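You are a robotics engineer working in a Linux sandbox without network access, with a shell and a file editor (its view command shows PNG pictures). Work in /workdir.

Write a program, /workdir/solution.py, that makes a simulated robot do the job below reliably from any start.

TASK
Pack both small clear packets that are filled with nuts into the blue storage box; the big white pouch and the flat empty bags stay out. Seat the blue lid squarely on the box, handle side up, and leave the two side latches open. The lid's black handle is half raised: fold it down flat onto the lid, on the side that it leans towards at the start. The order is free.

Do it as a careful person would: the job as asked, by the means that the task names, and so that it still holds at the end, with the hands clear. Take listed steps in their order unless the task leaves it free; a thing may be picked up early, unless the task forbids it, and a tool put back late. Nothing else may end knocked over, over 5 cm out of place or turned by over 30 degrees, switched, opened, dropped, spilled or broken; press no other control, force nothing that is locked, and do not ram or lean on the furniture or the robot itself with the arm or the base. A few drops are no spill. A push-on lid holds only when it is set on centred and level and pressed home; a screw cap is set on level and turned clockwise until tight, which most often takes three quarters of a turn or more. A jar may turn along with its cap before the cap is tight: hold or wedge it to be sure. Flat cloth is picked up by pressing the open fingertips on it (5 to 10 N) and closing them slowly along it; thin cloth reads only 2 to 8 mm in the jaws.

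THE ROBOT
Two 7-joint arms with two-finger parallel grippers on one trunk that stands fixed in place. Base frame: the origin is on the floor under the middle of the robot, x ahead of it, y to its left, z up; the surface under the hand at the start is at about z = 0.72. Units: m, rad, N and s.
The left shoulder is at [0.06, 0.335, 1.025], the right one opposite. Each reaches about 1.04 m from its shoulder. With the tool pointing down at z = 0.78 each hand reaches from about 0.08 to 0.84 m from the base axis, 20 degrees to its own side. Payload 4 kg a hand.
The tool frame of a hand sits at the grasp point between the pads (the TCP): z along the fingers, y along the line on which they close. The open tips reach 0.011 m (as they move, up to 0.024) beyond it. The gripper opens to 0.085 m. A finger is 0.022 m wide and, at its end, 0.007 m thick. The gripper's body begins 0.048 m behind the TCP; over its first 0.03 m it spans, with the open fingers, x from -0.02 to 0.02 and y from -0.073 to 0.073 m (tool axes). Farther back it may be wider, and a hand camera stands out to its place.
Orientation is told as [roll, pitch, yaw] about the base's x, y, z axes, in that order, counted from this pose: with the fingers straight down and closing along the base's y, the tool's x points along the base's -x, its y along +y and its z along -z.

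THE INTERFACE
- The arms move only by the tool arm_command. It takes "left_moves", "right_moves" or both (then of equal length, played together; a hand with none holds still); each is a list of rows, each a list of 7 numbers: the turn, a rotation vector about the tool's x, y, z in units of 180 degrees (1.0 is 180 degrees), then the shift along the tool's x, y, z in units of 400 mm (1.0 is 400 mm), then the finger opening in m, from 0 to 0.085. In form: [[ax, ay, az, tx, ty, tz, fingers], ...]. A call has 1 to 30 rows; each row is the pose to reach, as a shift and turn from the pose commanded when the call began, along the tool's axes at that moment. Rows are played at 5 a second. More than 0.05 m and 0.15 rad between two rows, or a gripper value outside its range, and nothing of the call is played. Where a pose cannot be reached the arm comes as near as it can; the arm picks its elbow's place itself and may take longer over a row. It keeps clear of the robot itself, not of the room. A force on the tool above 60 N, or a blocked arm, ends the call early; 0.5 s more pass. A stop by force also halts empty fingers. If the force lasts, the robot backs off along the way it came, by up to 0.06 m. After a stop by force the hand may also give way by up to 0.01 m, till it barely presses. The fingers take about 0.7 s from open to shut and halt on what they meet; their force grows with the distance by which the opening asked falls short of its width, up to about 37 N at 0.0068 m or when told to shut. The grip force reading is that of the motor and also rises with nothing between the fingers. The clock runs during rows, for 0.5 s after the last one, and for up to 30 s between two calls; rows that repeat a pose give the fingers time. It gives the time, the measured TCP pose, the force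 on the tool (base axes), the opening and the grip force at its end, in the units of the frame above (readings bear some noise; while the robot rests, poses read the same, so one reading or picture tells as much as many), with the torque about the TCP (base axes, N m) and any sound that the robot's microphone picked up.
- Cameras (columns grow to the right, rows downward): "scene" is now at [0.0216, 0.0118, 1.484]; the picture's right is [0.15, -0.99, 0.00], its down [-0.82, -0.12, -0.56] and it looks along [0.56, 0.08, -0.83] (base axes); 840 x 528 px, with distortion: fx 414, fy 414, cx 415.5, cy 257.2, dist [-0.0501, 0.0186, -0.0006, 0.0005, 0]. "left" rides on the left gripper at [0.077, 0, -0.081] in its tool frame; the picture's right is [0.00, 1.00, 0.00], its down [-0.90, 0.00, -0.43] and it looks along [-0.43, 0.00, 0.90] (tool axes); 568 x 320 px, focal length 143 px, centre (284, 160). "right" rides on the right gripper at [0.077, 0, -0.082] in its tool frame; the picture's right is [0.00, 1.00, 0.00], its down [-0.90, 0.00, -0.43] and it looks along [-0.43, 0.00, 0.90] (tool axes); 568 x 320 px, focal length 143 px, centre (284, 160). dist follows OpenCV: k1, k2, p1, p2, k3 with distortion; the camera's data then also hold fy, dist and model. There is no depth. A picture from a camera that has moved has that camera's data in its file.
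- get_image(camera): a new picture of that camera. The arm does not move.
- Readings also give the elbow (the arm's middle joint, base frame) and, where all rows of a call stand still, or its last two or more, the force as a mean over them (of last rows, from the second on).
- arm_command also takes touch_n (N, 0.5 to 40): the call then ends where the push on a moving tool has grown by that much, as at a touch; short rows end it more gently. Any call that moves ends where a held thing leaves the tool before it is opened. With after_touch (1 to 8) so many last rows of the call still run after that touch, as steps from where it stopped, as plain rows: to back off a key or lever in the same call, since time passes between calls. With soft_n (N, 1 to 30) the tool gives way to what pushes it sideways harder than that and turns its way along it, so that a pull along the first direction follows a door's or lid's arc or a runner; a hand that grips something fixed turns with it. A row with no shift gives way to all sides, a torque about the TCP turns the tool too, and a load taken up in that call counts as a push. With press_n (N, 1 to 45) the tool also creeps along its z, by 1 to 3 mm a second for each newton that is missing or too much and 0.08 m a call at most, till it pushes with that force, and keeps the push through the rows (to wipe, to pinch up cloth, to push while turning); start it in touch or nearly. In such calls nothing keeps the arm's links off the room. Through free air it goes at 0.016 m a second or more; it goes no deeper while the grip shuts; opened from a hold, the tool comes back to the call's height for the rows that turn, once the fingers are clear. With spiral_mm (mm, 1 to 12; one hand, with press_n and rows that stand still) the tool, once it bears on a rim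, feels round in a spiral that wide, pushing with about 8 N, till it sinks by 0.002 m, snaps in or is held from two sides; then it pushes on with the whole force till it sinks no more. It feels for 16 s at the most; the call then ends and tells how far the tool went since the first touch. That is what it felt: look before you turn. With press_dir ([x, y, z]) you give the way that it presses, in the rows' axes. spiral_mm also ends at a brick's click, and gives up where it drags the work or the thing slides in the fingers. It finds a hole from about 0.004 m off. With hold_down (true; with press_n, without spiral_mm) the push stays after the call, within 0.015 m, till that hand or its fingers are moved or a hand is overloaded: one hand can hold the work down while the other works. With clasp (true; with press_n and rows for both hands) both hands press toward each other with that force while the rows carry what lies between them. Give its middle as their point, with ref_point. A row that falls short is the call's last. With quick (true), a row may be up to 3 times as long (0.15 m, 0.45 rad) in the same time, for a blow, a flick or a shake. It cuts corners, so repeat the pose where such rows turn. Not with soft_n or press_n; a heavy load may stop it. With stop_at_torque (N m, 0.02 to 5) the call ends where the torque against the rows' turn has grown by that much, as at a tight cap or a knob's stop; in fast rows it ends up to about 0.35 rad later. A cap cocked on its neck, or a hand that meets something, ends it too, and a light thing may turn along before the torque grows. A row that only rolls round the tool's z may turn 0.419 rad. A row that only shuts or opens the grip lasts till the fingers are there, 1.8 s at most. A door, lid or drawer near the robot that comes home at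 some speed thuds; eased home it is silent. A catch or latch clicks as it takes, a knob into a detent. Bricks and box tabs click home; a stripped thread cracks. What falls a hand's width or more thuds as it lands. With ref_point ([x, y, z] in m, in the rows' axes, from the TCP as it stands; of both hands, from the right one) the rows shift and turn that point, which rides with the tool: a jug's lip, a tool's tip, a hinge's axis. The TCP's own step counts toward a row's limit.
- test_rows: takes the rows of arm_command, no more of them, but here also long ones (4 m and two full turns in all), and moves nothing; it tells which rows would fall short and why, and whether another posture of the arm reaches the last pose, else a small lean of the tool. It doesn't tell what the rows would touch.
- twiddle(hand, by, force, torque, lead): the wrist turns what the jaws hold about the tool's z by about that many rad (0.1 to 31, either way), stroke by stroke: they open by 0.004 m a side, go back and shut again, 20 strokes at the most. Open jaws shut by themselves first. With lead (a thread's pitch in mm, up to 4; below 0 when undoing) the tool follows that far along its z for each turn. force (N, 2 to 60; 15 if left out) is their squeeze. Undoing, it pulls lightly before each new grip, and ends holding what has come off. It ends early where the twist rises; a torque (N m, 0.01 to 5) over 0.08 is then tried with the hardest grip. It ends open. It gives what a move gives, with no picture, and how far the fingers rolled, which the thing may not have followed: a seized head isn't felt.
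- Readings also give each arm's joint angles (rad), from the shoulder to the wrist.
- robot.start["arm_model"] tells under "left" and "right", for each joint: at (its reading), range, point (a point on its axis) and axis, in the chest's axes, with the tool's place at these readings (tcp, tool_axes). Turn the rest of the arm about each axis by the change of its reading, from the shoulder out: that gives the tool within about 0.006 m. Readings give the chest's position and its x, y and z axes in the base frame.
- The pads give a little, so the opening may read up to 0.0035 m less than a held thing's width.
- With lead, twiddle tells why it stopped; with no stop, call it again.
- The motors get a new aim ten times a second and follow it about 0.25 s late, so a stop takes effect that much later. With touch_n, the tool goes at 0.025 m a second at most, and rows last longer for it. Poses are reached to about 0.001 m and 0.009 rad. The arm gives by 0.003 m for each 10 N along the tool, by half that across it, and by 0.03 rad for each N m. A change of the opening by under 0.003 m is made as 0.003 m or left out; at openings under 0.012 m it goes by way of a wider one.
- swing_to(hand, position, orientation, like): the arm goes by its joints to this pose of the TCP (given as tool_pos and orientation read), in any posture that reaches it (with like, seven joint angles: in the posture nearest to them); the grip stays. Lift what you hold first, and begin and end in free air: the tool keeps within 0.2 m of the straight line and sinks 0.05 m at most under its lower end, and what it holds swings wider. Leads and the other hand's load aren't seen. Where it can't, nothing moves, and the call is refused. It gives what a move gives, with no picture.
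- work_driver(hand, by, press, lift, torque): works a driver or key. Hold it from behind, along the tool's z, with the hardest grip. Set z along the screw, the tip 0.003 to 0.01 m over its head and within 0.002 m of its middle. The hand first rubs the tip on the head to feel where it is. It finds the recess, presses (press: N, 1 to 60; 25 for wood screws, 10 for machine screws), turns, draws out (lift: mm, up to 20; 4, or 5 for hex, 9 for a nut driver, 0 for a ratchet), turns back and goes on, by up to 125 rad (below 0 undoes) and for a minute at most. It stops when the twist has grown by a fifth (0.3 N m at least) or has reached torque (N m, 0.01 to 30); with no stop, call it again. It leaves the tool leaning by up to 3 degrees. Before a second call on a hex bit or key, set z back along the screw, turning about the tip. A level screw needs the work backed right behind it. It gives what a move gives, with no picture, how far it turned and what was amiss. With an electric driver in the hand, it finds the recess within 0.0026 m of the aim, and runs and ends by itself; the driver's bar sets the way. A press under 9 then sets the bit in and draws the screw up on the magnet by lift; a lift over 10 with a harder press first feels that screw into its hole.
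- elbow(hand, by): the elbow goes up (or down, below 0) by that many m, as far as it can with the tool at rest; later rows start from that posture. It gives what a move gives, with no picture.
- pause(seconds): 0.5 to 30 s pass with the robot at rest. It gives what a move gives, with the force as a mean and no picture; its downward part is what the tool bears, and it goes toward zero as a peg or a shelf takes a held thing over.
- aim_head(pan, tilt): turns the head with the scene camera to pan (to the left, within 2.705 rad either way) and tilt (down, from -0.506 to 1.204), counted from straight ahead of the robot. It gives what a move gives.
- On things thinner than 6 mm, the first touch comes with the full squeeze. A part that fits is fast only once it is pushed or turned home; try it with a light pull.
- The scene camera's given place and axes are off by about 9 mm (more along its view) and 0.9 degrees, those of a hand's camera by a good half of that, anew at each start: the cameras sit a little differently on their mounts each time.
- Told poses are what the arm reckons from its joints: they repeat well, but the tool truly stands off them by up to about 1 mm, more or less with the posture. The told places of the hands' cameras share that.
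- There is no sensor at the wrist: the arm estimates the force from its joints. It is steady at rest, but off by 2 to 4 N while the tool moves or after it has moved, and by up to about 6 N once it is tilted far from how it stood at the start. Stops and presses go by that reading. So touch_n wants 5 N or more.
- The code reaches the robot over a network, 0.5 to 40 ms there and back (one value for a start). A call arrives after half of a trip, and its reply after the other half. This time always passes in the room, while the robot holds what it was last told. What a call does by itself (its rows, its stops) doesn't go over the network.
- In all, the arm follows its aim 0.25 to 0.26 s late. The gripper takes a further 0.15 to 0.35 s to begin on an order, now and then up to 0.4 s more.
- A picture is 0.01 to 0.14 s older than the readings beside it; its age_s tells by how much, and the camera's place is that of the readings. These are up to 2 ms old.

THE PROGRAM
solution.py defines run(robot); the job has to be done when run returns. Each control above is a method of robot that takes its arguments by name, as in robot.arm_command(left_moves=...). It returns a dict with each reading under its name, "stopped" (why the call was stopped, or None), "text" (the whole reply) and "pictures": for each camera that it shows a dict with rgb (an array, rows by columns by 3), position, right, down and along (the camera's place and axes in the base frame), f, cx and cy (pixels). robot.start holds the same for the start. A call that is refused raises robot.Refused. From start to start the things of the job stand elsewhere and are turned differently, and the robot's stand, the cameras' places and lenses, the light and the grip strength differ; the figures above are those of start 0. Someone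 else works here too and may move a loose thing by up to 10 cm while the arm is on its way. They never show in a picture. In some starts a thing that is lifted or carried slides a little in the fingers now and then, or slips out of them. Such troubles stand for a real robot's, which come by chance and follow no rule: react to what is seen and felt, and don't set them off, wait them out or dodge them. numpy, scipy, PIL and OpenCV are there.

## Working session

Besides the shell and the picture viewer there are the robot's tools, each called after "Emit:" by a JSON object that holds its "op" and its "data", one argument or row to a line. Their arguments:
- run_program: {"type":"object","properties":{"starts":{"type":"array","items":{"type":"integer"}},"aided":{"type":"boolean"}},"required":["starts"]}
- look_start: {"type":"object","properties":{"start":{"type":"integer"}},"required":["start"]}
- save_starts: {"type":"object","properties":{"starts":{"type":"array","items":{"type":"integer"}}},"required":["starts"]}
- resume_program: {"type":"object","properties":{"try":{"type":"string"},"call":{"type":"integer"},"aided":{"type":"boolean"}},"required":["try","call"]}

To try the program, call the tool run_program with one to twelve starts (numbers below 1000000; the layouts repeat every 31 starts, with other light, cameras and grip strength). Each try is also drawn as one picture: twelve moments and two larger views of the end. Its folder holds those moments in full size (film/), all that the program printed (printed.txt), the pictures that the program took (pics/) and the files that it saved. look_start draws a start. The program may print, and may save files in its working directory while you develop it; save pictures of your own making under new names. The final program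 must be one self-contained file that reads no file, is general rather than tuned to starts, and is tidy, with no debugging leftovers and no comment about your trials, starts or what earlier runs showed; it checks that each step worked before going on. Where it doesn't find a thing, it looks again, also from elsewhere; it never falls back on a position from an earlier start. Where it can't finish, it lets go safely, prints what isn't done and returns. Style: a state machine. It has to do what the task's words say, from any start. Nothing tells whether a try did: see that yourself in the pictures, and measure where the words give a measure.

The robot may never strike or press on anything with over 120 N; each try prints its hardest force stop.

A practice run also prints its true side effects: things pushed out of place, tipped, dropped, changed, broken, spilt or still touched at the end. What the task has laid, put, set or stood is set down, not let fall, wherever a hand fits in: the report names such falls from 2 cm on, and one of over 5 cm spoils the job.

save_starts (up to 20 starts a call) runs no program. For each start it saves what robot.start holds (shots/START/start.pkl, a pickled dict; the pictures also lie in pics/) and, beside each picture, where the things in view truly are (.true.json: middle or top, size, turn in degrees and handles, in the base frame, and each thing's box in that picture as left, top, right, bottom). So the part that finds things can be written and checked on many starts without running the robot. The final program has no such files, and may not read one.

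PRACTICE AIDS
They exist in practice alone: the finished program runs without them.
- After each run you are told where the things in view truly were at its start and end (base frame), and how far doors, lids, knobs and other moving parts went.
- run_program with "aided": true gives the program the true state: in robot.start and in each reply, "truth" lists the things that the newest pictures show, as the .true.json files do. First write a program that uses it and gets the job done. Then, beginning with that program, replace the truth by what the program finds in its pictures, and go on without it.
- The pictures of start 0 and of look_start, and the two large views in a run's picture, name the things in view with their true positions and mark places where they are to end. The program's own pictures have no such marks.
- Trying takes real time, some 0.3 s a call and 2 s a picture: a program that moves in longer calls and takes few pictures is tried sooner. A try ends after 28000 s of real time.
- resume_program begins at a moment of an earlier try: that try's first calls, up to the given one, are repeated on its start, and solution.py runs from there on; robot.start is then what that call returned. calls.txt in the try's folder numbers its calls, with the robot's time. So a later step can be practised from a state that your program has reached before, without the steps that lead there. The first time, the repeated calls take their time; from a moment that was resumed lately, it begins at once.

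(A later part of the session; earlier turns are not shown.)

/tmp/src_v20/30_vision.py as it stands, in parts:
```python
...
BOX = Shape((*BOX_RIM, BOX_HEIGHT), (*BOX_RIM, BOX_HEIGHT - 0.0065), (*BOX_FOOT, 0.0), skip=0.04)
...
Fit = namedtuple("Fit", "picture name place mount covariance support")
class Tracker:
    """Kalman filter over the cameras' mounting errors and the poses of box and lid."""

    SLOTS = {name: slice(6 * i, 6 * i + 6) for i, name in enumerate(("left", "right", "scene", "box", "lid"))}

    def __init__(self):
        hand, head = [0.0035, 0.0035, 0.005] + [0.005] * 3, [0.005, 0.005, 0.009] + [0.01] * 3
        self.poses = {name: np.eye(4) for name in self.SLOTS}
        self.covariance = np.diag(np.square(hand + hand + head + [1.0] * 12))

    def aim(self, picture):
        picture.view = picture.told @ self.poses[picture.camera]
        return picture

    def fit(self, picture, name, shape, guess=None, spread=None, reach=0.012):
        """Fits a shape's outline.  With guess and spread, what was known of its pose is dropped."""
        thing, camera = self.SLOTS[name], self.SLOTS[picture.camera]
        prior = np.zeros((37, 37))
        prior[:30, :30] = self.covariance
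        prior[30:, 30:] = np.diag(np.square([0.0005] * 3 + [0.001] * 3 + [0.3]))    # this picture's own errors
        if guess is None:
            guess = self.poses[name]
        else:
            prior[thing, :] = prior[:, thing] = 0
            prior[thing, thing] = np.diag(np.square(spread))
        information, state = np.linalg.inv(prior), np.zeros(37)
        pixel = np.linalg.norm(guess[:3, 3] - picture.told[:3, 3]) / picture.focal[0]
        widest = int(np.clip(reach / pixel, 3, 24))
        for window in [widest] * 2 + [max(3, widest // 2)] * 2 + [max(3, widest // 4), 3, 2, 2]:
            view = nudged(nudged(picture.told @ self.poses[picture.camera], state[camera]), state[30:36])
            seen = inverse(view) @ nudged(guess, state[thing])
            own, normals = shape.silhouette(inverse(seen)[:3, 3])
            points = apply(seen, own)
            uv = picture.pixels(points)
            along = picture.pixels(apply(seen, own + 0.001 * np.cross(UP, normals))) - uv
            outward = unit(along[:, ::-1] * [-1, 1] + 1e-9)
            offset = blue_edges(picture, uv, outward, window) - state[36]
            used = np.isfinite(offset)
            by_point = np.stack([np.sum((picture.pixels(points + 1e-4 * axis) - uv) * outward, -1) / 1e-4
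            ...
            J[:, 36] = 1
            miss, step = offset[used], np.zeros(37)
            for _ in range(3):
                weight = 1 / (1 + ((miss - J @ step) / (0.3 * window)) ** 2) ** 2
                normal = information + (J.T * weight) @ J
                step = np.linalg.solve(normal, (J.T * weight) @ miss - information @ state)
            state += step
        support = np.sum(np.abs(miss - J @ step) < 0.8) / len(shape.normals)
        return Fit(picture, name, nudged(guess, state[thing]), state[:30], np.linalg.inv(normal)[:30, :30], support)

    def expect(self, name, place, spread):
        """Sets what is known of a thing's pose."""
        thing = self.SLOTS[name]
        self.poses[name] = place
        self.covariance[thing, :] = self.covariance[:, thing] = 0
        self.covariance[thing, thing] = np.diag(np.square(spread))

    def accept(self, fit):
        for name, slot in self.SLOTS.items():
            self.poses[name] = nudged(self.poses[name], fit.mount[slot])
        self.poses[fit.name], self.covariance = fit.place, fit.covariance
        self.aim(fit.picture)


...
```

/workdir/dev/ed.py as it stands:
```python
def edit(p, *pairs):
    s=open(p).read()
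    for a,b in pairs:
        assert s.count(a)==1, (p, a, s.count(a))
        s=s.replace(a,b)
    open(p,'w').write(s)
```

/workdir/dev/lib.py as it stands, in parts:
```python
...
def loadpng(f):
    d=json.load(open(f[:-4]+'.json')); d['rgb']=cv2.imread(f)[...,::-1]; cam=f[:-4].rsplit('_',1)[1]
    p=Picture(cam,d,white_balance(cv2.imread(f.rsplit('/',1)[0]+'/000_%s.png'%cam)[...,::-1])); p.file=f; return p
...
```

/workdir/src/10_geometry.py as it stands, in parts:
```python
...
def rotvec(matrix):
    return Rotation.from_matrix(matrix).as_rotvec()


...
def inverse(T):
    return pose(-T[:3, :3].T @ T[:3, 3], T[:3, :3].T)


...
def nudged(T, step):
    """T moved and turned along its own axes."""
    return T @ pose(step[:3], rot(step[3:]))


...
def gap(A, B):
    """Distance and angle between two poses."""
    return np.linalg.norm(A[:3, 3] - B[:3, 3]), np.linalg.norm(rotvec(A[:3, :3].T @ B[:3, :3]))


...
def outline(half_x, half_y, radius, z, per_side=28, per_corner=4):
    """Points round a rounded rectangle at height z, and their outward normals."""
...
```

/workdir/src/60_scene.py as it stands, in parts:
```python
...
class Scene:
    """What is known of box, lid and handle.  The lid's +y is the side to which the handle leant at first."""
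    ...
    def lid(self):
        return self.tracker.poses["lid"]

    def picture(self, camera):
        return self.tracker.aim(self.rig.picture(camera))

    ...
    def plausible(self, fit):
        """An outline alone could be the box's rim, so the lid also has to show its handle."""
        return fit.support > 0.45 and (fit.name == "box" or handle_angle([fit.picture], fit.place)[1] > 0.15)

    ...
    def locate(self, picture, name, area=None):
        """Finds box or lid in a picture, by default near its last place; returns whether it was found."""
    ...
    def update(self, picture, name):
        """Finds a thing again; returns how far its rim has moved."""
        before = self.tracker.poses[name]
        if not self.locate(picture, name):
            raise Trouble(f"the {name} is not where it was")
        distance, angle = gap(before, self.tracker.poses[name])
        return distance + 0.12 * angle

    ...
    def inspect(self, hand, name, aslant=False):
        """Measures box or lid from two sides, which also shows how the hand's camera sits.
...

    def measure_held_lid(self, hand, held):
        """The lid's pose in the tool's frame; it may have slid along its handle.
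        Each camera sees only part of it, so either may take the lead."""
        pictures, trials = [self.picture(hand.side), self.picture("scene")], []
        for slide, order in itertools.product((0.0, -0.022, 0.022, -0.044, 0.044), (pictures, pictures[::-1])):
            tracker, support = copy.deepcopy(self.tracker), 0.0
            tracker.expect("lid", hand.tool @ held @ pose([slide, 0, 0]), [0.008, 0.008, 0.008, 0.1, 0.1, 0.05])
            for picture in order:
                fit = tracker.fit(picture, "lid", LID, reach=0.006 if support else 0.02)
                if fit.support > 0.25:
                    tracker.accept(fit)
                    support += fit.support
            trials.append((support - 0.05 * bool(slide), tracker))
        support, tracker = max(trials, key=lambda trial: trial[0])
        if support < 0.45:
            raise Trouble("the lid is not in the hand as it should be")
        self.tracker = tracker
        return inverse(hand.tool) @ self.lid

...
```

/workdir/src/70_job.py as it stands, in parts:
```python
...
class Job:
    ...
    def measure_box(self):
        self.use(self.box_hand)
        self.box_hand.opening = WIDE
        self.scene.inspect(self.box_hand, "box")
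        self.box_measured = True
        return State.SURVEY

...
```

```bash
cd /workdir && cat src/10_geometry.py src/20_hand.py && cat dev/debug.py
```

```text
"""Packs the two nut packets into the blue box, seats the lid on it and folds the lid's handle flat.

The job is a state machine (class Job):

    SURVEY -> MEASURE_BOX -> SURVEY
    SURVEY -> PICK_PACKET -> PACK_PACKET -> CHECK_BOX -> SURVEY        for each packet
    SURVEY -> PICK_LID -> REST_LID -> SURVEY                           if no grip suits both ends of the way
    SURVEY -> PICK_LID -> SEAT_LID -> CHECK_LID
    CHECK_LID -> LEAN_HANDLE or FOLD_HANDLE -> CHECK_LID -> DONE

A step whose check fails raises Trouble; RECOVER then sets down what is held and looks at the table anew.
Box and lid are found by their blue outlines, the packets by the nuts behind their film.
"""

import copy
import functools
import itertools
from collections import namedtuple
from enum import Enum, auto

import cv2
import numpy as np
from scipy import ndimage
from scipy.spatial.transform import Rotation

# ---------------------------------------------------------------- geometry
# A pose is a 4 x 4 matrix in the base frame.  Units: m, rad, N.

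TABLE_Z = 0.72
UP = np.array([0.0, 0.0, 1.0])
TOOL_DOWN = np.diag([-1.0, 1.0, -1.0])


def unit(v):
    return np.asarray(v, float) / np.linalg.norm(v, axis=-1, keepdims=True)


def rot(vector):
    return cv2.Rodrigues(np.asarray(vector, float))[0]


def rotvec(matrix):
    return Rotation.from_matrix(matrix).as_rotvec()


def wrap(angle, period=2 * np.pi):
    return (angle + period / 2) % period - period / 2


def pose(position, axes=np.eye(3)):
    T = np.eye(4)
    T[:3, :3], T[:3, 3] = axes, position
    return T


def flat_pose(x, y, z, yaw):
    return pose([x, y, z], rot(yaw * UP))


def inverse(T):
    return pose(-T[:3, :3].T @ T[:3, 3], T[:3, :3].T)


def apply(T, points):
    return np.asarray(points, float) @ T[:3, :3].T + T[:3, 3]


def shifted(T, shift):
    """T moved along the base's axes."""
    return pose(T[:3, 3] + shift, T[:3, :3])


def at_height(T, z):
    return shifted(T, (z - T[2, 3]) * UP)


def nudged(T, step):
    """T moved and turned along its own axes."""
    return T @ pose(step[:3], rot(step[3:]))


def yaw_of(T):
    return np.arctan2(T[1, 0], T[0, 0])


def gap(A, B):
    """Distance and angle between two poses."""
    return np.linalg.norm(A[:3, 3] - B[:3, 3]), np.linalg.norm(rotvec(A[:3, :3].T @ B[:3, :3]))


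def heading(azimuth):
    return np.array([np.cos(azimuth), np.sin(azimuth)])


def tool_axes(yaw, lean=(0.0, 0.0)):
    """Fingers down, turned by yaw, then leant to point along the level vector lean (rad)."""
    return rot([lean[1], -lean[0], 0.0]) @ rot(yaw * UP) @ TOOL_DOWN


def leaning(azimuth, tilt):
    """Fingers leant towards the azimuth by tilt, with the camera on the upper side."""
    return tool_axes(azimuth + np.pi, tilt * heading(azimuth))


def yaw_and_lean(T):
    """The inverse of tool_axes."""
    z = T[:3, 2]
    lean = z[:2] / max(np.hypot(*z[:2]), 1e-9) * np.arccos(np.clip(-z[2], -1, 1))
    return yaw_of(rot([-lean[1], lean[0], 0.0]) @ T[:3, :3] @ TOOL_DOWN), lean


def outline_distance(x, y, half_x, half_y, radius):
    """Signed distance from a rounded rectangle, negative inside."""
    a, b = np.abs(x) - half_x + radius, np.abs(y) - half_y + radius
    return np.hypot(np.maximum(a, 0), np.maximum(b, 0)) + np.minimum(np.maximum(a, b), 0) - radius


def outline(half_x, half_y, radius, z, per_side=28, per_corner=4):
    """Points round a rounded rectangle at height z, and their outward normals."""
    points, normals = [], []
    corners = [np.array([sx * (half_x - radius), sy * (half_y - radius)])
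               for sx, sy in ((1, -1), (1, 1), (-1, 1), (-1, -1))]
    for side in range(4):
        a, b = corners[side], corners[(side + 1) % 4]
        spots = [(a + (b - a) * t, side) for t in np.linspace(0, 1, per_side)]
        spots += [(b, side + (k + 1) / (per_corner + 1)) for k in range(per_corner)]
        for centre, quarter in spots:
            normal = heading(quarter * np.pi / 2)
            points.append([*(centre + radius * normal), z])
            normals.append([*normal, 0.0])
    return np.array(points), np.array(normals)


# ---------------------------------------------------------------- arms

class Trouble(Exception):
    """A step did not go as planned."""


class Hand:
    """One arm: its readings, its reach and its moves."""

    ROLL_STOP = -0.25        # roll at which the last joint has its stop
    PARK = (0.38, 0.58, 1.01)
    POSTURE = (-0.65, 0.3, 0.0, 1.65, 0.0, 1.2, 1.1)    # of the parked arm, with room for every joint
    TRAVEL_Z = 0.95          # a hand this high clears everything on the table
    SETTLING_ROWS = 2

    def __init__(self, rig, side):
        self.rig, self.side = rig, side
        self.sign = 1 if side == "left" else -1
        model = rig.robot.start["arm_model"][side]
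        points = np.array(model["point"])
        self.shoulder = points[1] + rig.robot.start["chest position"]
        self.length = np.linalg.norm(points[3] - points[1]) + np.linalg.norm(points[5] - points[3])
        self.wrist_to_tcp = np.linalg.norm(points[5] - model["tcp"])
        self.opening = 0.085

    def reading(self, name):
        return self.rig.last[f"{self.side}_{name}"]

    @property
    def tool(self):
        turn = Rotation.from_euler("xyz", self.reading("orientation")).as_matrix()
        return pose(self.reading("tool_pos"), turn @ TOOL_DOWN)

    @property
    def holding(self):
        """Whether anything, be it a packet's thin margin, keeps the shut fingers apart."""
        return self.opening == 0 and self.reading("grip_width") > 0.0002

    def wrist(self, T):
        return T[:3, 3] - self.wrist_to_tcp * T[:3, 2]

    def slack(self, T, shifts=0.0):
        """How much farther the wrist could stretch at the pose T, or at T moved by each of the shifts."""
        return self.length - np.linalg.norm(self.wrist(T) + shifts - self.shoulder, axis=-1)

    def drawn_in(self, T):
        """T, moved level towards the shoulder if it is too far out."""
        x, y, z = self.wrist(T) - self.shoulder
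        excess = np.hypot(x, y) - np.sqrt(max((self.length - 0.008) ** 2 - z * z, 0))
        return shifted(T, -max(excess, 0) * unit([x, y, 0.0]))

    def bearing(self, position):
        return np.arctan2(position[1] - self.shoulder[1], position[0] - self.shoulder[0])

    def roll(self, T):
        """The tool's turn from the wrist's stop, 0 to 2 pi; near pi the camera is on the far side."""
        bearing = self.bearing(self.wrist(T))
        return (self.sign * (yaw_and_lean(T)[0] - bearing) - self.ROLL_STOP) % (2 * np.pi)

    def roll_room(self, T):
        return np.pi - abs(self.roll(T) - np.pi)

    def turn(self, A, B):
        """The change of yaw from A to B that does not pass the wrist's stop."""
        short = wrap(yaw_and_lean(B)[0] - yaw_and_lean(A)[0])
        return short + 2 * np.pi * round((self.sign * (self.roll(B) - self.roll(A)) - short) / (2 * np.pi))

    def between(self, A, B, stride, level=False):
        """Poses from A to B; with level the hand turns about the vertical, so its load stays level."""
        (yaw, lean_a), lean_b = yaw_and_lean(A), yaw_and_lean(B)[1]
        distance, angle = gap(A, B)
        turn = self.turn(A, B) if angle > 0.3 else wrap(yaw_and_lean(B)[0] - yaw)
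        spin = turn if level else 0.0
        lean_b = rot(-spin * UP)[:2, :2] @ lean_b
        sweep = np.hypot(turn, np.linalg.norm(lean_b - lean_a))
        count = int(np.ceil(max(distance / stride, sweep / min(0.125, 5 * stride), 1)))
        return [pose(A[:3, 3] + t * (B[:3, 3] - A[:3, 3]),
                     rot(t * spin * UP) @ tool_axes(yaw + t * (turn - spin), lean_a + t * (lean_b - lean_a)))
                for t in np.arange(1, count + 1) / count]

    def route(self, goals, stride, level=False):
        ends = [self.tool] + [self.drawn_in(goal) for goal in goals]
        return [self.drawn_in(T) for A, B in zip(ends, ends[1:]) for T in self.between(A, B, stride, level)]

    def rows(self, poses):
        start = inverse(self.tool)
        return {f"{self.side}_moves": [[*(rotvec(S[:3, :3]) / np.pi).tolist(), *(S[:3, 3] / 0.4).tolist(), self.opening]
                                       for S in (start @ T for T in poses)]}

    def play(self, poses, **options):
        """Runs through the poses; returns why the arm stopped early, or None."""
        for first in range(0, len(poses), 30):
            stopped = self.rig.call("arm_command", **self.rows(poses[first:first + 30]), **options)["stopped"]
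            if stopped:
                return stopped
        return None

    def still_ahead(self, poses):
        return poses[np.argmin([gap(T, self.tool)[0] + 0.1 * gap(T, self.tool)[1] for T in poses]):]

    def go(self, *goals, stride=0.035, level=False):
        """A move through free air, which has to arrive."""
        poses = self.route(goals, stride, level)
        for _ in range(2):
            stopped = self.play(poses + poses[-1:] * self.SETTLING_ROWS)
            distance, angle = gap(self.tool, poses[-1])
            if not stopped and distance < 0.015 and angle < 0.06:
                return
            harmless = not stopped or (self.opening > 0 and "left the tool" in stopped)    # open fingers lose nothing
            if not harmless:
                break
            poses = self.still_ahead(poses)
        raise Trouble(f"the {self.side} hand did not arrive: {stopped or 'it fell short'}")

    def travel(self, goal, **options):
        """Goes to the goal, over the things on the table unless it is close by."""
        distance, angle = gap(self.tool, goal)
        over = [at_height(T, self.TRAVEL_Z) for T in (self.tool, goal) if T[2, 3] < self.TRAVEL_Z]
        self.go(*(over if distance > 0.025 or angle > 0.2 else []), goal, **options)

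    def feel(self, *goals, force=7.0, stride=0.005):
        """A slow move that ends at a touch.  The force is an estimate, so an early touch has to recur."""
        poses, touch = self.route(goals, stride), None
        while self.play(poses, touch_n=force):
            poses = self.still_ahead(poses)[1:]
            if len(poses) * stride < 0.012 or (touch is not None and gap(touch, self.tool)[0] < 0.004):
                break
            touch = self.tool

    def grip(self, opening):
        self.opening = float(opening)
        self.rig.call("arm_command", **{f"{self.side}_moves": [[0.0] * 6 + [self.opening]] * 2})
        return self.reading("grip_width")

    def park(self):
        """Takes the hand out of the way, and unwinds the arm if its posture has drifted."""
        position = np.array(self.PARK) * [1, self.sign, 1]
        yaw = wrap(self.bearing(position) + self.sign * 2.0)
        if np.linalg.norm(self.tool[:3, 3] - position) > 0.02:
            lifted = at_height(self.tool, max(self.tool[2, 3], self.TRAVEL_Z))
            self.play(self.route([lifted, pose(position, tool_axes(yaw))], 0.035))
        if np.abs(np.subtract(self.reading("joint angles"), self.POSTURE)).max() > 1.0 and self.tool[2, 3] > self.TRAVEL_Z:
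            self.rig.call("swing_to", hand=self.side, position=position.tolist(), orientation=[0.0, 0.0, yaw],
                          like=list(self.POSTURE))
        if np.linalg.norm(self.tool[:3, 3] - position) > 0.05:
            raise Trouble(f"the {self.side} hand cannot get out of the way")


class Rig:
    """The robot, with its newest readings."""

    def __init__(self, robot):
        self.robot, self.last = robot, robot.start
        self.hands = [Hand(self, "left"), Hand(self, "right")]
        self.balance = {camera: white_balance(data["rgb"]) for camera, data in robot.start["pictures"].items()}

    def call(self, name, **arguments):
        try:
            reply = getattr(self.robot, name)(**arguments)
        except self.robot.Refused as refusal:
            raise Trouble(f"{name} was refused: {refusal}")
        if "left_tool_pos" in reply:
            self.last = reply
        return reply

    def picture(self, camera):
        return Picture(camera, self.call("get_image", camera=camera)["pictures"][camera], self.balance[camera])




# ======================= development wrapper =======================
import pickle, time
np.set_printoptions(precision=4, suppress=True, linewidth=170)
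TRUTH = {}
def _truth(reply):
    t = reply.get('truth')
    if t:
        for x in (t['things'] if isinstance(t, dict) else t):
            TRUTH[x['name']] = x
        TRUTH['_all'] = t['things'] if isinstance(t, dict) else t
def _true_pose(name):
    t = TRUTH.get('storage box' if name == 'box' else 'storage box lid')
    if not t: return None
    return flat_pose(*t['centre'][:2], TABLE_Z if name == 'box' else t['centre'][2] - 0.01, np.radians(t['yaw']))
def tilt_of(T): return np.arccos(min(1.0, abs(T[2, 2])))
def _desc(T): return '(%.3f %.3f %.4f y%.1f t%.1f)' % (*T[:3, 3], np.degrees(yaw_of(T)), np.degrees(tilt_of(T)))
_N = [0]
_call = Rig.call
def call(self, name, **kw):
    before = self.last.get(kw.get('hand', '') + '_joint angles')
    r = _call(self, name, **kw); _N[0] += 1; _truth(r)
    if name == 'arm_command':
        side = 'left' if 'left_moves' in kw else 'right'
        if r['stopped'] or 'touch_n' in kw or r[side + '_grasp_force'] > 0.2:
            print('   #%d %s %s F=%s w=%.4f g=%.1f stop=%s' % (_N[0], side, _desc(self.hands[side == 'right'].tool), np.round(r[side + '_contact_force'], 1), r[side + '_grip_width'], r[side + '_grasp_force'], str(r['stopped'])[8:260].replace('the force on the tool changed by as much as was asked','TOUCH')))
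        j = np.array(r[side + '_joint angles']); lim = np.array([3.054, 2.199, 3.054, 2.53, 3.054, 2.042, 3.054])
        if (lim - np.abs(j)).min() < 0.15 or j[5] < 0.15 or j[1] < 0 or 'out of reach' in r['text']:
            print('   #%d JOINTS %s' % (_N[0], side), np.round(j, 2), 'elbow', np.round(r[side + '_elbow'], 2), _desc(self.hands[side == 'right'].tool), [l[60:170] for l in r['text'].splitlines() if 'out of reach' in l])
        for k in r:
            if 'sound' in k and r[k]: print('   #%d sound' % _N[0], r[k])
    if name == 'swing_to': print('SWING #%d' % _N[0], kw['hand'], np.round(before, 2), '->', np.round(r[kw['hand'] + '_joint angles'], 2), r['stopped'])
    return r
Rig.call = call
_accept = Tracker.accept
def accept(self, fit):
    _accept(self, fit); G = _true_pose(fit.name); T = fit.place
    print('   #%d %s %s sup %.2f %s' % (_N[0], fit.picture.camera, fit.name, fit.support, _desc(T)), '' if G is None else 'err %.1f %.1f %.1f y%.1f' % (*(1000 * (T[:3, 3] - G[:3, 3])), np.degrees(wrap(yaw_of(T) - yaw_of(G), np.pi))))
Tracker.accept = accept
def _log(name, fmt):
    f = globals()[name]
    def g(*a, **k):
        r = f(*a, **k); print('   #%d %s' % (_N[0], name), fmt(r)); return r
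    globals()[name] = g
_log('nuts_in_box', lambda r: np.round(r, 3))
_log('find_tub', lambda r: (_desc(r.place), round(float(r.score), 2)))
_log('find_packets', lambda r: [(_desc(p.place), round(float(p.score), 2)) for p in r if p.score > 0.3])
def _state(s):
    f = getattr(Job, s.name.lower())
    def g(self):
        h = TRUTH.get('storage box handle', {}).get('now')
        print('#%d t=%.0f %s' % (_N[0], self.rig.last['t'], s.name), 'handle %s/%s' % (None if self.scene.handle is None else round(np.degrees(self.scene.handle)), h), [(t['centre']) for t in TRUTH.get('_all', []) if t['name'] == 'nut packet'])
        return f(self)
    setattr(Job, s.name.lower(), g)
for s in State:
    if s is not State.DONE: _state(s)
_lp = Job.lid_plan
def lid_plan(self, hands):
    p = _lp(self, hands); print('   plan', p.hand.side, 'cost %.2f' % p.cost, 'grip', _desc(self.scene.lid @ inverse(p.held)), 'to', _desc(p.target)); return p
Job.lid_plan = lid_plan
_pk = Job.pack_packet
def pack_packet(self):
    f, T = plan_release(self.load.hand, self.scene.box, self.load.held, self.packet_floor); print('   release fall %.3f' % f, T is not None and _desc(T), 'held', self.load.held[:3, 3]); return _pk(self)
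Job.pack_packet = pack_packet
_run = run
def run(robot):
    import io, contextlib, traceback
    buf = io.StringIO(); t0 = time.process_time()
    with contextlib.redirect_stdout(buf):
        try:
            robot.start.setdefault('pictures', {})
            for c in ('scene', 'left', 'right'):
                if c not in robot.start['pictures']: robot.start['pictures'][c] = robot.get_image(camera=c)['pictures'][c]
            if robot.start['t'] > 100: Scene.lid_seated = lambda s: True; Job.MAX_TROUBLES = 2
            _truth(robot.start); _run(robot)
        except Exception: traceback.print_exc(file=buf)
    text = buf.getvalue(); open('log.txt', 'w').write(text)
    print('\n'.join(l for l in text.splitlines() if l[:1] not in '# ')[-1200:]); print('calls', _N[0], 'cpu %.0f' % (time.process_time() - t0))
```

```bash
cd /workdir && grep -n "PICK_LID" runs/042_start92/log.txt | head; awk '/PICK_LID/{f=1} f' runs/042_start92/log.txt | cut -c1-230 | head -90; for d in runs/0{37,38,41,42}_start*; do n=$(grep -c "MEASURE_BOX" $d/log.txt); [ $n -gt 1 ] && echo $d $n; done
```

```text
60:#60 t=134 PICK_LID handle 55/None []
152:#96 t=206 PICK_LID handle 56/None []
#60 t=134 PICK_LID handle 55/None []
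   plan right cost 0.60 grip (0.893 -0.200 0.7713 y30.0 t29.9) to (0.752 0.090 0.8331 y89.8 t0.0)
   #62 right lid sup 0.99 (0.903 -0.219 0.7205 y22.7 t0.2) 
   #64 right lid sup 1.00 (0.900 -0.220 0.7207 y22.5 t0.3) 
   plan right cost 0.60 grip (0.890 -0.201 0.7727 y30.0 t29.8) to (0.752 0.089 0.8326 y89.7 t0.0)
   #66 right lid sup 0.76 (0.900 -0.220 0.7207 y22.5 t0.3) 
   #68 right (0.890 -0.200 0.7733 y30.2 t29.7) F=[ 1.7 -0.9 -0.4] w=0.0297 g=0.0 stop=
   #69 right (0.890 -0.200 0.7734 y30.2 t29.8) F=[ 1.5 -1.  -0.6] w=0.0091 g=22.8 stop=
   #70 right (0.889 -0.200 0.8031 y30.2 t29.7) F=[ 1.9 -0.3 -2.7] w=0.0091 g=22.8 stop=
   #71 right (0.890 -0.200 0.9527 y30.4 t29.8) F=[ 1.8 -1.5 -1.2] w=0.0091 g=22.4 stop=
   #73 right lid sup 0.65 (0.900 -0.221 0.8996 y23.4 t0.6) 
   #73 scene lid sup 0.85 (0.900 -0.221 0.8998 y23.3 t0.5) 
   #73 scene lid sup 0.85 (0.902 -0.220 0.9001 y23.1 t0.4) 
   #73 right lid sup 0.65 (0.900 -0.221 0.8997 y23.3 t0.5) 
   #73 right lid sup 0.65 (0.900 -0.221 0.8999 y23.4 t0.5) 
   #73 scene lid sup 0.85 (0.900 -0.221 0.9001 y23.3 t0.5) 
   #73 scene lid sup 0.85 (0.893 -0.219 0.9055 y23.0 t0.4) 
   #73 right lid sup 0.65 (0.900 -0.221 0.9001 y23.3 t0.5) 
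   #73 right lid sup 0.38 (0.926 -0.210 0.9001 y23.5 t1.0) 
   #73 scene lid sup 0.36 (0.925 -0.210 0.8996 y23.4 t0.6) 
   #73 scene lid sup 0.85 (0.911 -0.222 0.8948 y23.2 t0.5) 
   #73 right lid sup 0.65 (0.901 -0.221 0.8994 y23.3 t0.5) 
   #73 right lid sup 0.27 (0.863 -0.237 0.8999 y23.5 t0.5) 
   #73 scene lid sup 0.38 (0.863 -0.237 0.8999 y23.5 t0.4) 
   #73 scene lid sup 0.39 (0.859 -0.239 0.9001 y22.4 t1.2) 
   #73 right lid sup 0.29 (0.920 -0.203 0.8873 y25.5 t9.5) 
   #73 scene lid sup 0.84 (0.919 -0.224 0.8893 y23.3 t0.7) 
#73 t=158 SEAT_LID handle 56/None []
   #74 right (0.729 0.088 0.9529 y96.7 t30.4) F=[ 0.4 -1.7 -1.1] w=0.0091 g=23.1 stop=
   #76 right lid sup 0.63 (0.750 0.091 0.8985 y89.5 t0.6) 
   #76 scene lid sup 0.59 (0.750 0.091 0.8987 y89.5 t0.5) 
   #76 scene lid sup 0.62 (0.749 0.091 0.9020 y89.4 t1.2) 
   #76 right lid sup 0.57 (0.751 0.091 0.8994 y89.5 t0.4) 
   #76 right lid sup 0.63 (0.750 0.091 0.8989 y89.5 t0.6) 
   #76 scene lid sup 0.59 (0.750 0.091 0.8988 y89.5 t0.6) 
   #76 scene lid sup 0.62 (0.749 0.091 0.9025 y89.5 t1.3) 
   #76 right lid sup 0.56 (0.751 0.091 0.8996 y89.5 t0.5) 
   #76 right lid sup 0.38 (0.752 0.118 0.9005 y89.5 t1.5) 
   #76 scene lid sup 0.62 (0.750 0.092 0.9016 y89.4 t1.1) 
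   #76 right lid sup 0.59 (0.751 0.091 0.8993 y89.5 t0.4) 
   #76 right lid sup 0.27 (0.751 0.049 0.8994 y89.5 t0.7) 
   #76 right lid sup 0.27 (0.751 0.049 0.8994 y89.5 t0.7) 
   #76 right lid sup 0.36 (0.742 0.107 0.8914 y90.0 t11.1) 
   #76 right lid sup 0.36 (0.742 0.107 0.8914 y90.0 t11.1) 
   #77 right (0.730 0.086 0.9058 y96.9 t29.9) F=[ 0.1 -0.9 -1.2] w=0.0091 g=22.9 stop=
   #79 right lid sup 0.65 (0.752 0.089 0.8516 y90.0 t0.4) 
   #79 scene lid sup 0.50 (0.752 0.089 0.8515 y90.0 t0.4) 
   #79 scene lid sup 0.51 (0.750 0.089 0.8544 y89.8 t1.2) 
   #79 right lid sup 0.65 (0.752 0.089 0.8516 y90.0 t0.5) 
   #79 right lid sup 0.65 (0.752 0.088 0.8518 y90.0 t0.4) 
   #79 scene lid sup 0.50 (0.752 0.089 0.8517 y90.0 t0.5) 
   #79 right lid sup 0.65 (0.752 0.088 0.8518 y90.0 t0.4) 
   #79 right lid sup 0.38 (0.751 0.113 0.8508 y90.0 t0.8) 
   #79 scene lid sup 0.51 (0.751 0.090 0.8538 y89.7 t1.2) 
   #79 right lid sup 0.66 (0.752 0.089 0.8515 y90.0 t0.5) 
   #79 right lid sup 0.27 (0.752 0.049 0.8514 y90.0 t0.4) 
   #79 right lid sup 0.27 (0.752 0.049 0.8514 y90.0 t0.4) 
   #79 right lid sup 0.43 (0.739 0.108 0.8434 y90.0 t15.0) 
   #79 right lid sup 0.43 (0.739 0.108 0.8434 y90.0 t15.0) 
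   #80 right (0.731 0.086 0.8896 y96.7 t30.2) F=[-1.4 -0.5  1. ] w=0.0091 g=22.2 stop=in row 8 (right hand): TOUCH; the commanded pose now lies on the row's line, as far along as the tool got
   #82 right lid sup 0.58 (0.752 0.089 0.8357 y89.3 t1.6) 
   #82 scene lid sup 0.48 (0.753 0.089 0.8359 y89.4 t1.7) 
   #82 scene lid sup 0.46 (0.752 0.089 0.8373 y89.3 t2.2) 
   #82 right lid sup 0.57 (0.753 0.089 0.8360 y89.4 t1.8) 
   #82 right lid sup 0.58 (0.752 0.089 0.8358 y89.4 t1.7) 
   #82 scene lid sup 0.47 (0.753 0.089 0.8360 y89.4 t1.8) 
   #82 right lid sup 0.58 (0.752 0.089 0.8358 y89.4 t1.7) 
   #82 right lid sup 0.45 (0.744 0.104 0.8278 y89.4 t9.1) 
   #82 scene lid sup 0.47 (0.753 0.090 0.8366 y89.2 t2.2) 
   #82 right lid sup 0.57 (0.753 0.089 0.8359 y89.4 t1.8) 
   #82 right lid sup 0.27 (0.751 0.048 0.8350 y89.3 t1.0) 
   #82 right lid sup 0.27 (0.751 0.048 0.8350 y89.3 t1.0) 
   #82 right lid sup 0.45 (0.742 0.106 0.8271 y89.4 t11.1) 
   #82 right lid sup 0.45 (0.742 0.106 0.8271 y89.4 t11.1) 
SEAT_LID: the lid did not go down over the rim
#82 t=166 RECOVER handle 56/None []
   #83 right (0.731 0.086 0.9498 y96.7 t30.2) F=[ 0.1 -1.9 -2.3] w=0.0091 g=23.1 stop=
   #84 right (0.891 -0.200 0.9501 y30.6 t29.7) F=[-0.4 -0.8 -1.9] w=0.0091 g=22.8 stop=
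   #85 right (0.889 -0.200 0.8026 y30.1 t29.5) F=[ 1.6 -0.8 -1.6] w=0.0091 g=22.6 stop=
   #86 right (0.891 -0.200 0.7768 y30.3 t30.1) F=[-1.3 -0.5  2.7] w=0.0091 g=22.6 stop=
   #88 right (0.865 -0.198 0.8167 y30.3 t30.2) F=[ 1.4  0.  -0.3] w=0.0304 g=0.3 stop=
#88 t=184 SURVEY handle 56/None []
   #90 scene lid sup 1.00 (0.901 -0.217 0.7206 y22.9 t0.5) 
   #90 scene box sup 0.92 (0.752 0.089 0.7192 y89.8 t0.0) 
   #90 find_packets [('(0.764 0.448 0.7400 y52.5 t0.0)', 0.37)]
#90 t=190 MEASURE_BOX handle 56/None []
   #92 left box sup 0.94 (0.752 0.089 0.7192 y89.8 t0.0) 
   #94 left box sup 0.96 (0.752 0.090 0.7192 y89.8 t0.0) 
#94 t=200 SURVEY handle 56/None []
   #96 scene lid sup 1.00 (0.902 -0.216 0.7203 y22.9 t0.4) 
runs/042_start88 2
runs/042_start90 5
runs/042_start92 2
```

```bash
cd /workdir && ls runs/042_start90 runs/042_start90/pics | head -60; cat dev/lib.py | head -60; cat dev/ed.py
```

```text
runs/042_start90:
calls.txt
film
film.png
log.txt
pics
printed.txt
solution.py

runs/042_start90/pics:
000_left.json
000_left.png
000_right.json
000_right.png
000_scene.json
000_scene.png
006_scene.json
006_scene.png
009_left.json
009_left.png
011_left.json
011_left.png
014_scene.json
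014_scene.png
017_left.json
017_left.png
019_left.json
019_left.png
022_scene.json
022_scene.png
025_left.json
025_left.png
027_left.json
027_left.png
030_scene.json
030_scene.png
033_left.json
033_left.png
035_left.json
035_left.png
038_scene.json
038_scene.png
041_left.json
041_left.png
043_left.json
043_left.png
046_scene.json
046_scene.png
049_left.json
049_left.png
053_left.json
053_left.png
062_left.json
062_left.png
075_left.json
075_left.png
077_scene.json
077_scene.png
079_left.json
079_left.png
import glob,pickle,sys,time
_src=''.join(open(f).read() for f in sorted(glob.glob('/workdir/src/[0-9]*.py')))
exec(compile(_src,'sol','exec'))
np.set_printoptions(precision=4,suppress=True,linewidth=160)
def load(f):
    v=pickle.load(open(f,'rb')); p=Picture(v['cam'],v['pic'],white_balance(cv2.imread(f.rsplit('/',1)[0]+'/pics/000_%s.png'%v['cam'])[...,::-1])); t=v.get('truth') or []
    p.truth=t['things'] if isinstance(t,dict) else t; p.last=v.get('last'); p.file=f; return p
def true_pose(truth,name):
    T={t['name']:t for t in truth}
    if name=='box':
        t=T['storage box']; return flat_pose(*t['centre'][:2],TABLE_Z,np.radians(t['yaw']))
    t=T['storage box lid']; return flat_pose(*t['centre'][:2],t['centre'][2]-0.01,np.radians(t['yaw']))
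def bgr(p,scale=1):
    im=(255*(np.clip(p.rgb if hasattr(p,'rgb') else p,0,255)/255.)**0.65).astype(np.uint8)[...,::-1]
    return cv2.resize(im,None,fx=scale,fy=scale,interpolation=cv2.INTER_CUBIC)
def dots(im,uv,scale,col=(0,255,255),r=1):
    for u,v in uv:
        if abs(u)<5000 and abs(v)<5000: cv2.circle(im,(int((u+.5)*scale),int((v+.5)*scale)),r,col,-1)
def overlay(im,p,shape,T,scale,col=(0,255,255)):
    own,_=shape.silhouette((inverse(T)@p.view)[:3,3]); dots(im,p.project(apply(T,own)),scale,col)
def mosaic(ims,cols):
    h=max(i.shape[0] for i in ims); w=max(i.shape[1] for i in ims); M=np.zeros((h*-(-len(ims)//cols),w*cols,3),np.uint8)
    for k,i in enumerate(ims): M[k//cols*h:k//cols*h+i.shape[0],k%cols*w:k%cols*w+i.shape[1]]=i
    return M
def err(T,G):
    return '%5.1f %5.1f %5.1f yaw %5.1f tilt %4.1f'%(*(1000*(T[:3,3]-G[:3,3])),np.degrees(wrap(yaw_of(T)-yaw_of(G),np.pi)),np.degrees(tilt_of(T)))
import json
def loadpng(f):
    d=json.load(open(f[:-4]+'.json')); d['rgb']=cv2.imread(f)[...,::-1]; cam=f[:-4].rsplit('_',1)[1]
    p=Picture(cam,d,white_balance(cv2.imread(f.rsplit('/',1)[0]+'/000_%s.png'%cam)[...,::-1])); p.file=f; return p
class FakeRobot:
    def __init__(self,s): self.start=pickle.load(open(f'/workdir/shots/{s}/start.pkl','rb')); self.truth=json.load(open(f'/workdir/shots/{s}/pics/000_scene.true.json'))['things']
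def edit(p, *pairs):
    s=open(p).read()
    for a,b in pairs:
        assert s.count(a)==1, (p, a, s.count(a))
        s=s.replace(a,b)
    open(p,'w').write(s)
```

```bash
cd /workdir && rm -rf /tmp/src_v21 && cp -r src /tmp/src_v21 && python - <<'E'
import sys; sys.path.insert(0,'dev')
from ed import edit
edit('src/30_vision.py',
('''    def __init__(self):
        hand, head = [0.0035, 0.0035, 0.005] + [0.005] * 3, [0.005, 0.005, 0.009] + [0.01] * 3
        self.poses = {name: np.eye(4) for name in self.SLOTS}
        self.covariance = np.diag(np.square(hand + hand + head + [1.0] * 12))
''','''    HAND_MOUNT = [0.0035, 0.0035, 0.005, 0.005, 0.005, 0.005]
    HEAD_MOUNT = [0.005, 0.005, 0.009, 0.01, 0.01, 0.01]

    def __init__(self):
        self.poses = {name: np.eye(4) for name in self.SLOTS}
        self.covariance = np.diag(np.square(self.HAND_MOUNT * 2 + self.HEAD_MOUNT + [1.0] * 12))
'''),
('''"box", "lid"))}

    HAND_MOUNT''','''"box", "lid"))}
    HAND_MOUNT'''),
('''        """Fits a shape's outline.  With guess and spread, what was known of its pose is dropped."""
''','''        """Fits a shape's outline, starting at the guess.  With spread, what was known of its pose is dropped."""
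'''),
('''        if guess is None:
            guess = self.poses[name]
        else:
            prior[thing, :] = prior[:, thing] = 0
            prior[thing, thing] = np.diag(np.square(spread))
        information, state = np.linalg.inv(prior), np.zeros(37)
        pixel = np.linalg.norm(guess[:3, 3] - picture.told[:3, 3]) / picture.focal[0]
''','''        expected, state = self.poses[name], np.zeros(37)
        if spread is not None:
            expected = guess
            prior[thing, :] = prior[:, thing] = 0
            prior[thing, thing] = np.diag(np.square(spread))
        elif guess is not None:
            state[thing] = step_between(expected, guess)
        information = np.linalg.inv(prior)
        pixel = np.linalg.norm(expected[:3, 3] - picture.told[:3, 3]) / picture.focal[0]
'''),
('seen = inverse(view) @ nudged(guess, state[thing])','seen = inverse(view) @ nudged(expected, state[thing])'),
('return Fit(picture, name, nudged(guess, state[thing]), state[:30], np.linalg.inv(normal)[:30, :30], support)',
 'return Fit(picture, name, nudged(expected, state[thing]), state[:30], np.linalg.inv(normal)[:30, :30], support)'))
edit('src/10_geometry.py',
('''def yaw_of(T):''','''def step_between(A, B):
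    """The step with which nudged takes A to B."""
    step = inverse(A) @ B
    return np.concatenate([step[:3, 3], rotvec(step[:3, :3])])


def yaw_of(T):'''))
edit('src/60_scene.py',
('''    def measure_held_lid(self, hand, held):''','''    def measure_box(self, hand, overview):
        """Measures the box from close by; where the overview showed it then tells how the head's camera sits."""
        sighted = overview.told @ inverse(overview.view) @ self.box
        self.inspect(hand, "box")
        self.tracker.expect("scene", np.eye(4), Tracker.HEAD_MOUNT)
        fit = self.tracker.fit(overview, "box", BOX, sighted)
        if gap(sighted, self.box)[0] < 0.06 and self.plausible(fit):
            self.tracker.accept(fit)

    def measure_held_lid(self, hand, held):'''))
edit('src/70_job.py',('self.scene.inspect(self.box_hand, "box")','self.scene.measure_box(self.box_hand, self.overview)'))
E
cat > dev/t_calib.py <<'E'
exec(open('/workdir/dev/lib.py').read())
import re, multiprocessing as mp
def one(d):
    pics=sorted(glob.glob(d+'/pics/*.png')); pics=[p for p in pics if not p.split('/')[-1].startswith('000')][:4]
    if [p.rsplit('_',1)[1][:-4]=='scene' for p in pics]!=[True,False,False,True]: return d+' other order'
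    P=[loadpng(p) for p in pics]; out=[]
    for new in (False,True):
        s=Scene(None); o=s.tracker.aim(P[0]); s.locate(o,'lid',s.TABLE); s.locate(o,'box',s.TABLE); first=s.box
        def insp(hand,name):
            for p in P[1:3]: s.update(s.tracker.aim(p),'box')
        s.inspect=insp
        if new: s.measure_box(None,o)
        else: insp(None,'box')
        before=s.box; o=s.tracker.aim(P[3]); a=s.locate(o,'lid',s.TABLE); before=s.box; b=s.locate(o,'box',s.TABLE)
        out.append('%s %s first %.1f moved %.1f lid %s'%(a,b,1e3*gap(first,before)[0],1e3*gap(before,s.box)[0],np.round(s.lid[:3,3],4)))
    return d[-11:]+' | '+' | '.join(out)
ds=sorted(sum((glob.glob('/workdir/runs/0%d_start*'%n) for n in (37,38,41,42)),[]))
with mp.Pool(4) as p:
    for r in p.imap(one,ds): print(r)
E
nproc; time OMP_NUM_THREADS=1 python dev/t_calib.py
```

```text
2
037_start48 | True True first 8.9 moved 0.0 lid [ 0.9029 -0.1942  0.7198] | True True first 8.9 moved 0.0 lid [ 0.9037 -0.194   0.7197]
037_start49 | True True first 20.5 moved 0.0 lid [ 0.7167 -0.2405  0.7201] | True True first 20.5 moved 0.0 lid [ 0.7176 -0.2405  0.7202]
037_start50 | True True first 7.0 moved 0.1 lid [ 0.8735 -0.139   0.7199] | True True first 7.0 moved 0.0 lid [ 0.874  -0.1387  0.7199]
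037_start51 | True True first 17.6 moved 0.0 lid [ 0.8978 -0.2421  0.72  ] | True True first 17.6 moved 0.0 lid [ 0.8978 -0.242   0.72  ]
037_start52 | True True first 27.5 moved 0.0 lid [ 0.7663 -0.2293  0.7205] | True True first 27.6 moved 0.0 lid [ 0.7667 -0.2294  0.7205]
037_start53 | True True first 14.0 moved 0.1 lid [ 0.9293 -0.2331  0.7193] | True True first 13.8 moved 0.1 lid [ 0.9298 -0.232   0.719 ]
037_start54 | True True first 5.4 moved 0.0 lid [ 0.7865 -0.1497  0.7197] | True True first 5.4 moved 0.0 lid [ 0.7866 -0.1497  0.7197]
037_start55 | True True first 20.8 moved 0.1 lid [ 0.6989 -0.2104  0.7202] | True True first 20.8 moved 0.1 lid [ 0.6987 -0.21    0.7201]
037_start56 | True True first 11.0 moved 0.0 lid [ 0.6921 -0.2275  0.7205] | True True first 10.9 moved 0.0 lid [ 0.6921 -0.2275  0.7205]
037_start57 | True True first 7.4 moved 0.0 lid [ 0.8579 -0.2517  0.7198] | True True first 7.3 moved 0.0 lid [ 0.8577 -0.2515  0.7197]
037_start58 | True True first 16.5 moved 0.0 lid [ 0.9638 -0.1824  0.72  ] | True True first 16.5 moved 0.0 lid [ 0.9635 -0.1822  0.7199]
037_start59 | True True first 19.2 moved 0.2 lid [ 0.7832 -0.1891  0.7198] | True True first 19.1 moved 0.0 lid [ 0.7847 -0.1892  0.7197]
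038_start50 | True True first 7.3 moved 0.1 lid [ 0.8733 -0.1391  0.7199] | True True first 7.3 moved 0.0 lid [ 0.8738 -0.1388  0.7199]
038_start60 | True True first 10.8 moved 0.0 lid [ 0.7544 -0.1114  0.7201] | True True first 10.8 moved 0.0 lid [ 0.7544 -0.1112  0.7201]
038_start61 | True True first 21.5 moved 0.1 lid [ 0.9044 -0.2235  0.7202] | True True first 21.4 moved 0.1 lid [ 0.9036 -0.224   0.7203]
038_start62 | True True first 25.9 moved 0.0 lid [ 0.7366 -0.1805  0.7196] | True True first 25.8 moved 0.0 lid [ 0.737  -0.1801  0.7195]
038_start63 | True True first 9.3 moved 0.0 lid [ 0.9324 -0.2108  0.7206] | True True first 9.3 moved 0.0 lid [ 0.9323 -0.2111  0.7207]
038_start64 | True True first 11.2 moved 0.0 lid [ 0.774  -0.1645  0.721 ] | True True first 11.1 moved 0.0 lid [ 0.7738 -0.1646  0.7211]
038_start65 | True True first 25.3 moved 0.0 lid [ 0.8817 -0.2042  0.7207] | True True first 25.3 moved 0.0 lid [ 0.8823 -0.2045  0.7208]
038_start66 | True True first 20.5 moved 0.0 lid [ 0.832  -0.1994  0.7199] | True True first 20.5 moved 0.0 lid [ 0.8329 -0.1995  0.7199]
038_start67 | True True first 16.3 moved 0.1 lid [ 0.9788 -0.1547  0.7205] | True True first 16.2 moved 0.1 lid [ 0.9793 -0.1547  0.7205]
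038_start68 | True True first 18.2 moved 0.0 lid [ 0.8339 -0.1947  0.7209] | True True first 18.1 moved 0.0 lid [ 0.8331 -0.1947  0.7209]
038_start69 | True True first 10.5 moved 0.0 lid [ 0.9216 -0.2388  0.7203] | True True first 10.5 moved 0.0 lid [ 0.9219 -0.239   0.7203]
038_start70 | True True first 5.9 moved 0.0 lid [ 0.7778 -0.1887  0.7196] | True True first 5.8 moved 0.0 lid [ 0.7789 -0.1885  0.7196]
041_start70 | True True first 5.1 moved 0.0 lid [ 0.778  -0.1881  0.7197] | True True first 5.0 moved 0.0 lid [ 0.7789 -0.188   0.7196]
041_start71 | True True first 20.4 moved 0.0 lid [ 0.7448 -0.1944  0.7196] | True True first 20.3 moved 0.0 lid [ 0.7457 -0.1938  0.7193]
041_start72 | True True first 32.0 moved 0.6 lid [ 0.9465 -0.1373  0.7586] | True True first 32.0 moved 0.1 lid [ 0.9456 -0.1364  0.7581]
041_start73 | True True first 14.6 moved 0.0 lid [ 0.8787 -0.1929  0.72  ] | True True first 14.6 moved 0.0 lid [ 0.8785 -0.1928  0.7199]
041_start74 | True True first 7.9 moved 0.0 lid [ 0.7996 -0.2065  0.7201] | True True first 7.9 moved 0.0 lid [ 0.7997 -0.2064  0.7201]
041_start75 | True True first 2.3 moved 0.0 lid [ 0.9284 -0.071   0.7198] | True True first 2.3 moved 0.0 lid [ 0.9282 -0.0708  0.7198]
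041_start76 | True True first 12.1 moved 0.0 lid [ 0.8611 -0.144   0.7201] | True True first 12.1 moved 0.0 lid [ 0.8611 -0.144   0.7201]
041_start77 | True True first 13.3 moved 0.0 lid [ 0.931  -0.2583  0.7206] | True True first 13.4 moved 0.0 lid [ 0.9319 -0.2587  0.7207]
041_start78 | True True first 28.2 moved 0.0 lid [ 0.8959 -0.0855  0.7207] | True True first 28.1 moved 0.0 lid [ 0.8955 -0.0859  0.7208]
041_start79 | True True first 21.6 moved 0.0 lid [ 0.9021 -0.1947  0.7199] | True True first 21.6 moved 0.0 lid [ 0.9022 -0.1945  0.7198]
041_start80 | True True first 8.0 moved 0.0 lid [ 0.7188 -0.2431  0.7205] | True True first 8.0 moved 0.0 lid [ 0.7189 -0.2436  0.7206]
041_start81 | True True first 15.2 moved 0.0 lid [ 0.8715 -0.1436  0.7209] | True True first 15.2 moved 0.0 lid [ 0.872  -0.1438  0.7211]
042_start82 | True True first 11.2 moved 0.0 lid [ 0.9018 -0.2433  0.7201] | True True first 11.1 moved 0.0 lid [ 0.9021 -0.2434  0.7201]
042_start83 | True True first 16.8 moved 0.0 lid [ 0.7642 -0.2278  0.7201] | True True first 16.7 moved 0.0 lid [ 0.764  -0.2275  0.72  ]
042_start84 | True True first 6.0 moved 0.0 lid [ 0.9339 -0.237   0.72  ] | True True first 5.9 moved 0.0 lid [ 0.9347 -0.2369  0.72  ]
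042_start85 | True True first 13.1 moved 0.0 lid [ 0.7864 -0.1513  0.7206] | True True first 13.1 moved 0.0 lid [ 0.7865 -0.1516  0.7207]
042_start86 | True True first 11.5 moved 0.0 lid [ 0.6988 -0.2098  0.7202] | True True first 11.4 moved 0.0 lid [ 0.6988 -0.2098  0.7202]
042_start87 | True True first 10.7 moved 0.0 lid [ 0.6986 -0.2282  0.721 ] | True True first 10.7 moved 0.0 lid [ 0.6992 -0.2285  0.7211]
042_start88 | True True first 51.4 moved 41.9 lid [ 0.881  -0.2631  0.7383] | True True first 51.3 moved 0.0 lid [ 0.8568 -0.252   0.7201]
042_start89 | True True first 8.7 moved 0.0 lid [ 0.9614 -0.1836  0.7202] | True True first 8.6 moved 0.0 lid [ 0.9615 -0.1836  0.7202]
042_start90 | True True first 31.5 moved 30.2 lid [ 0.8103 -0.1825  0.7202] | True True first 31.4 moved 4.0 lid [ 0.7925 -0.1884  0.7199]
042_start91 | True True first 1.2 moved 0.0 lid [ 0.7547 -0.1111  0.7202] | True True first 1.2 moved 0.0 lid [ 0.7545 -0.1109  0.7201]
042_start92 | True True first 17.9 moved 0.0 lid [ 0.904  -0.2194  0.7198] | True True first 17.8 moved 0.0 lid [ 0.9042 -0.2192  0.7197]
042_start93 | True True first 11.8 moved 0.0 lid [ 0.7399 -0.1825  0.7196] | True True first 11.8 moved 0.0 lid [ 0.7406 -0.1824  0.7195]
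real	0m54.067s
user	1m43.187s
sys	0m2.813s
```

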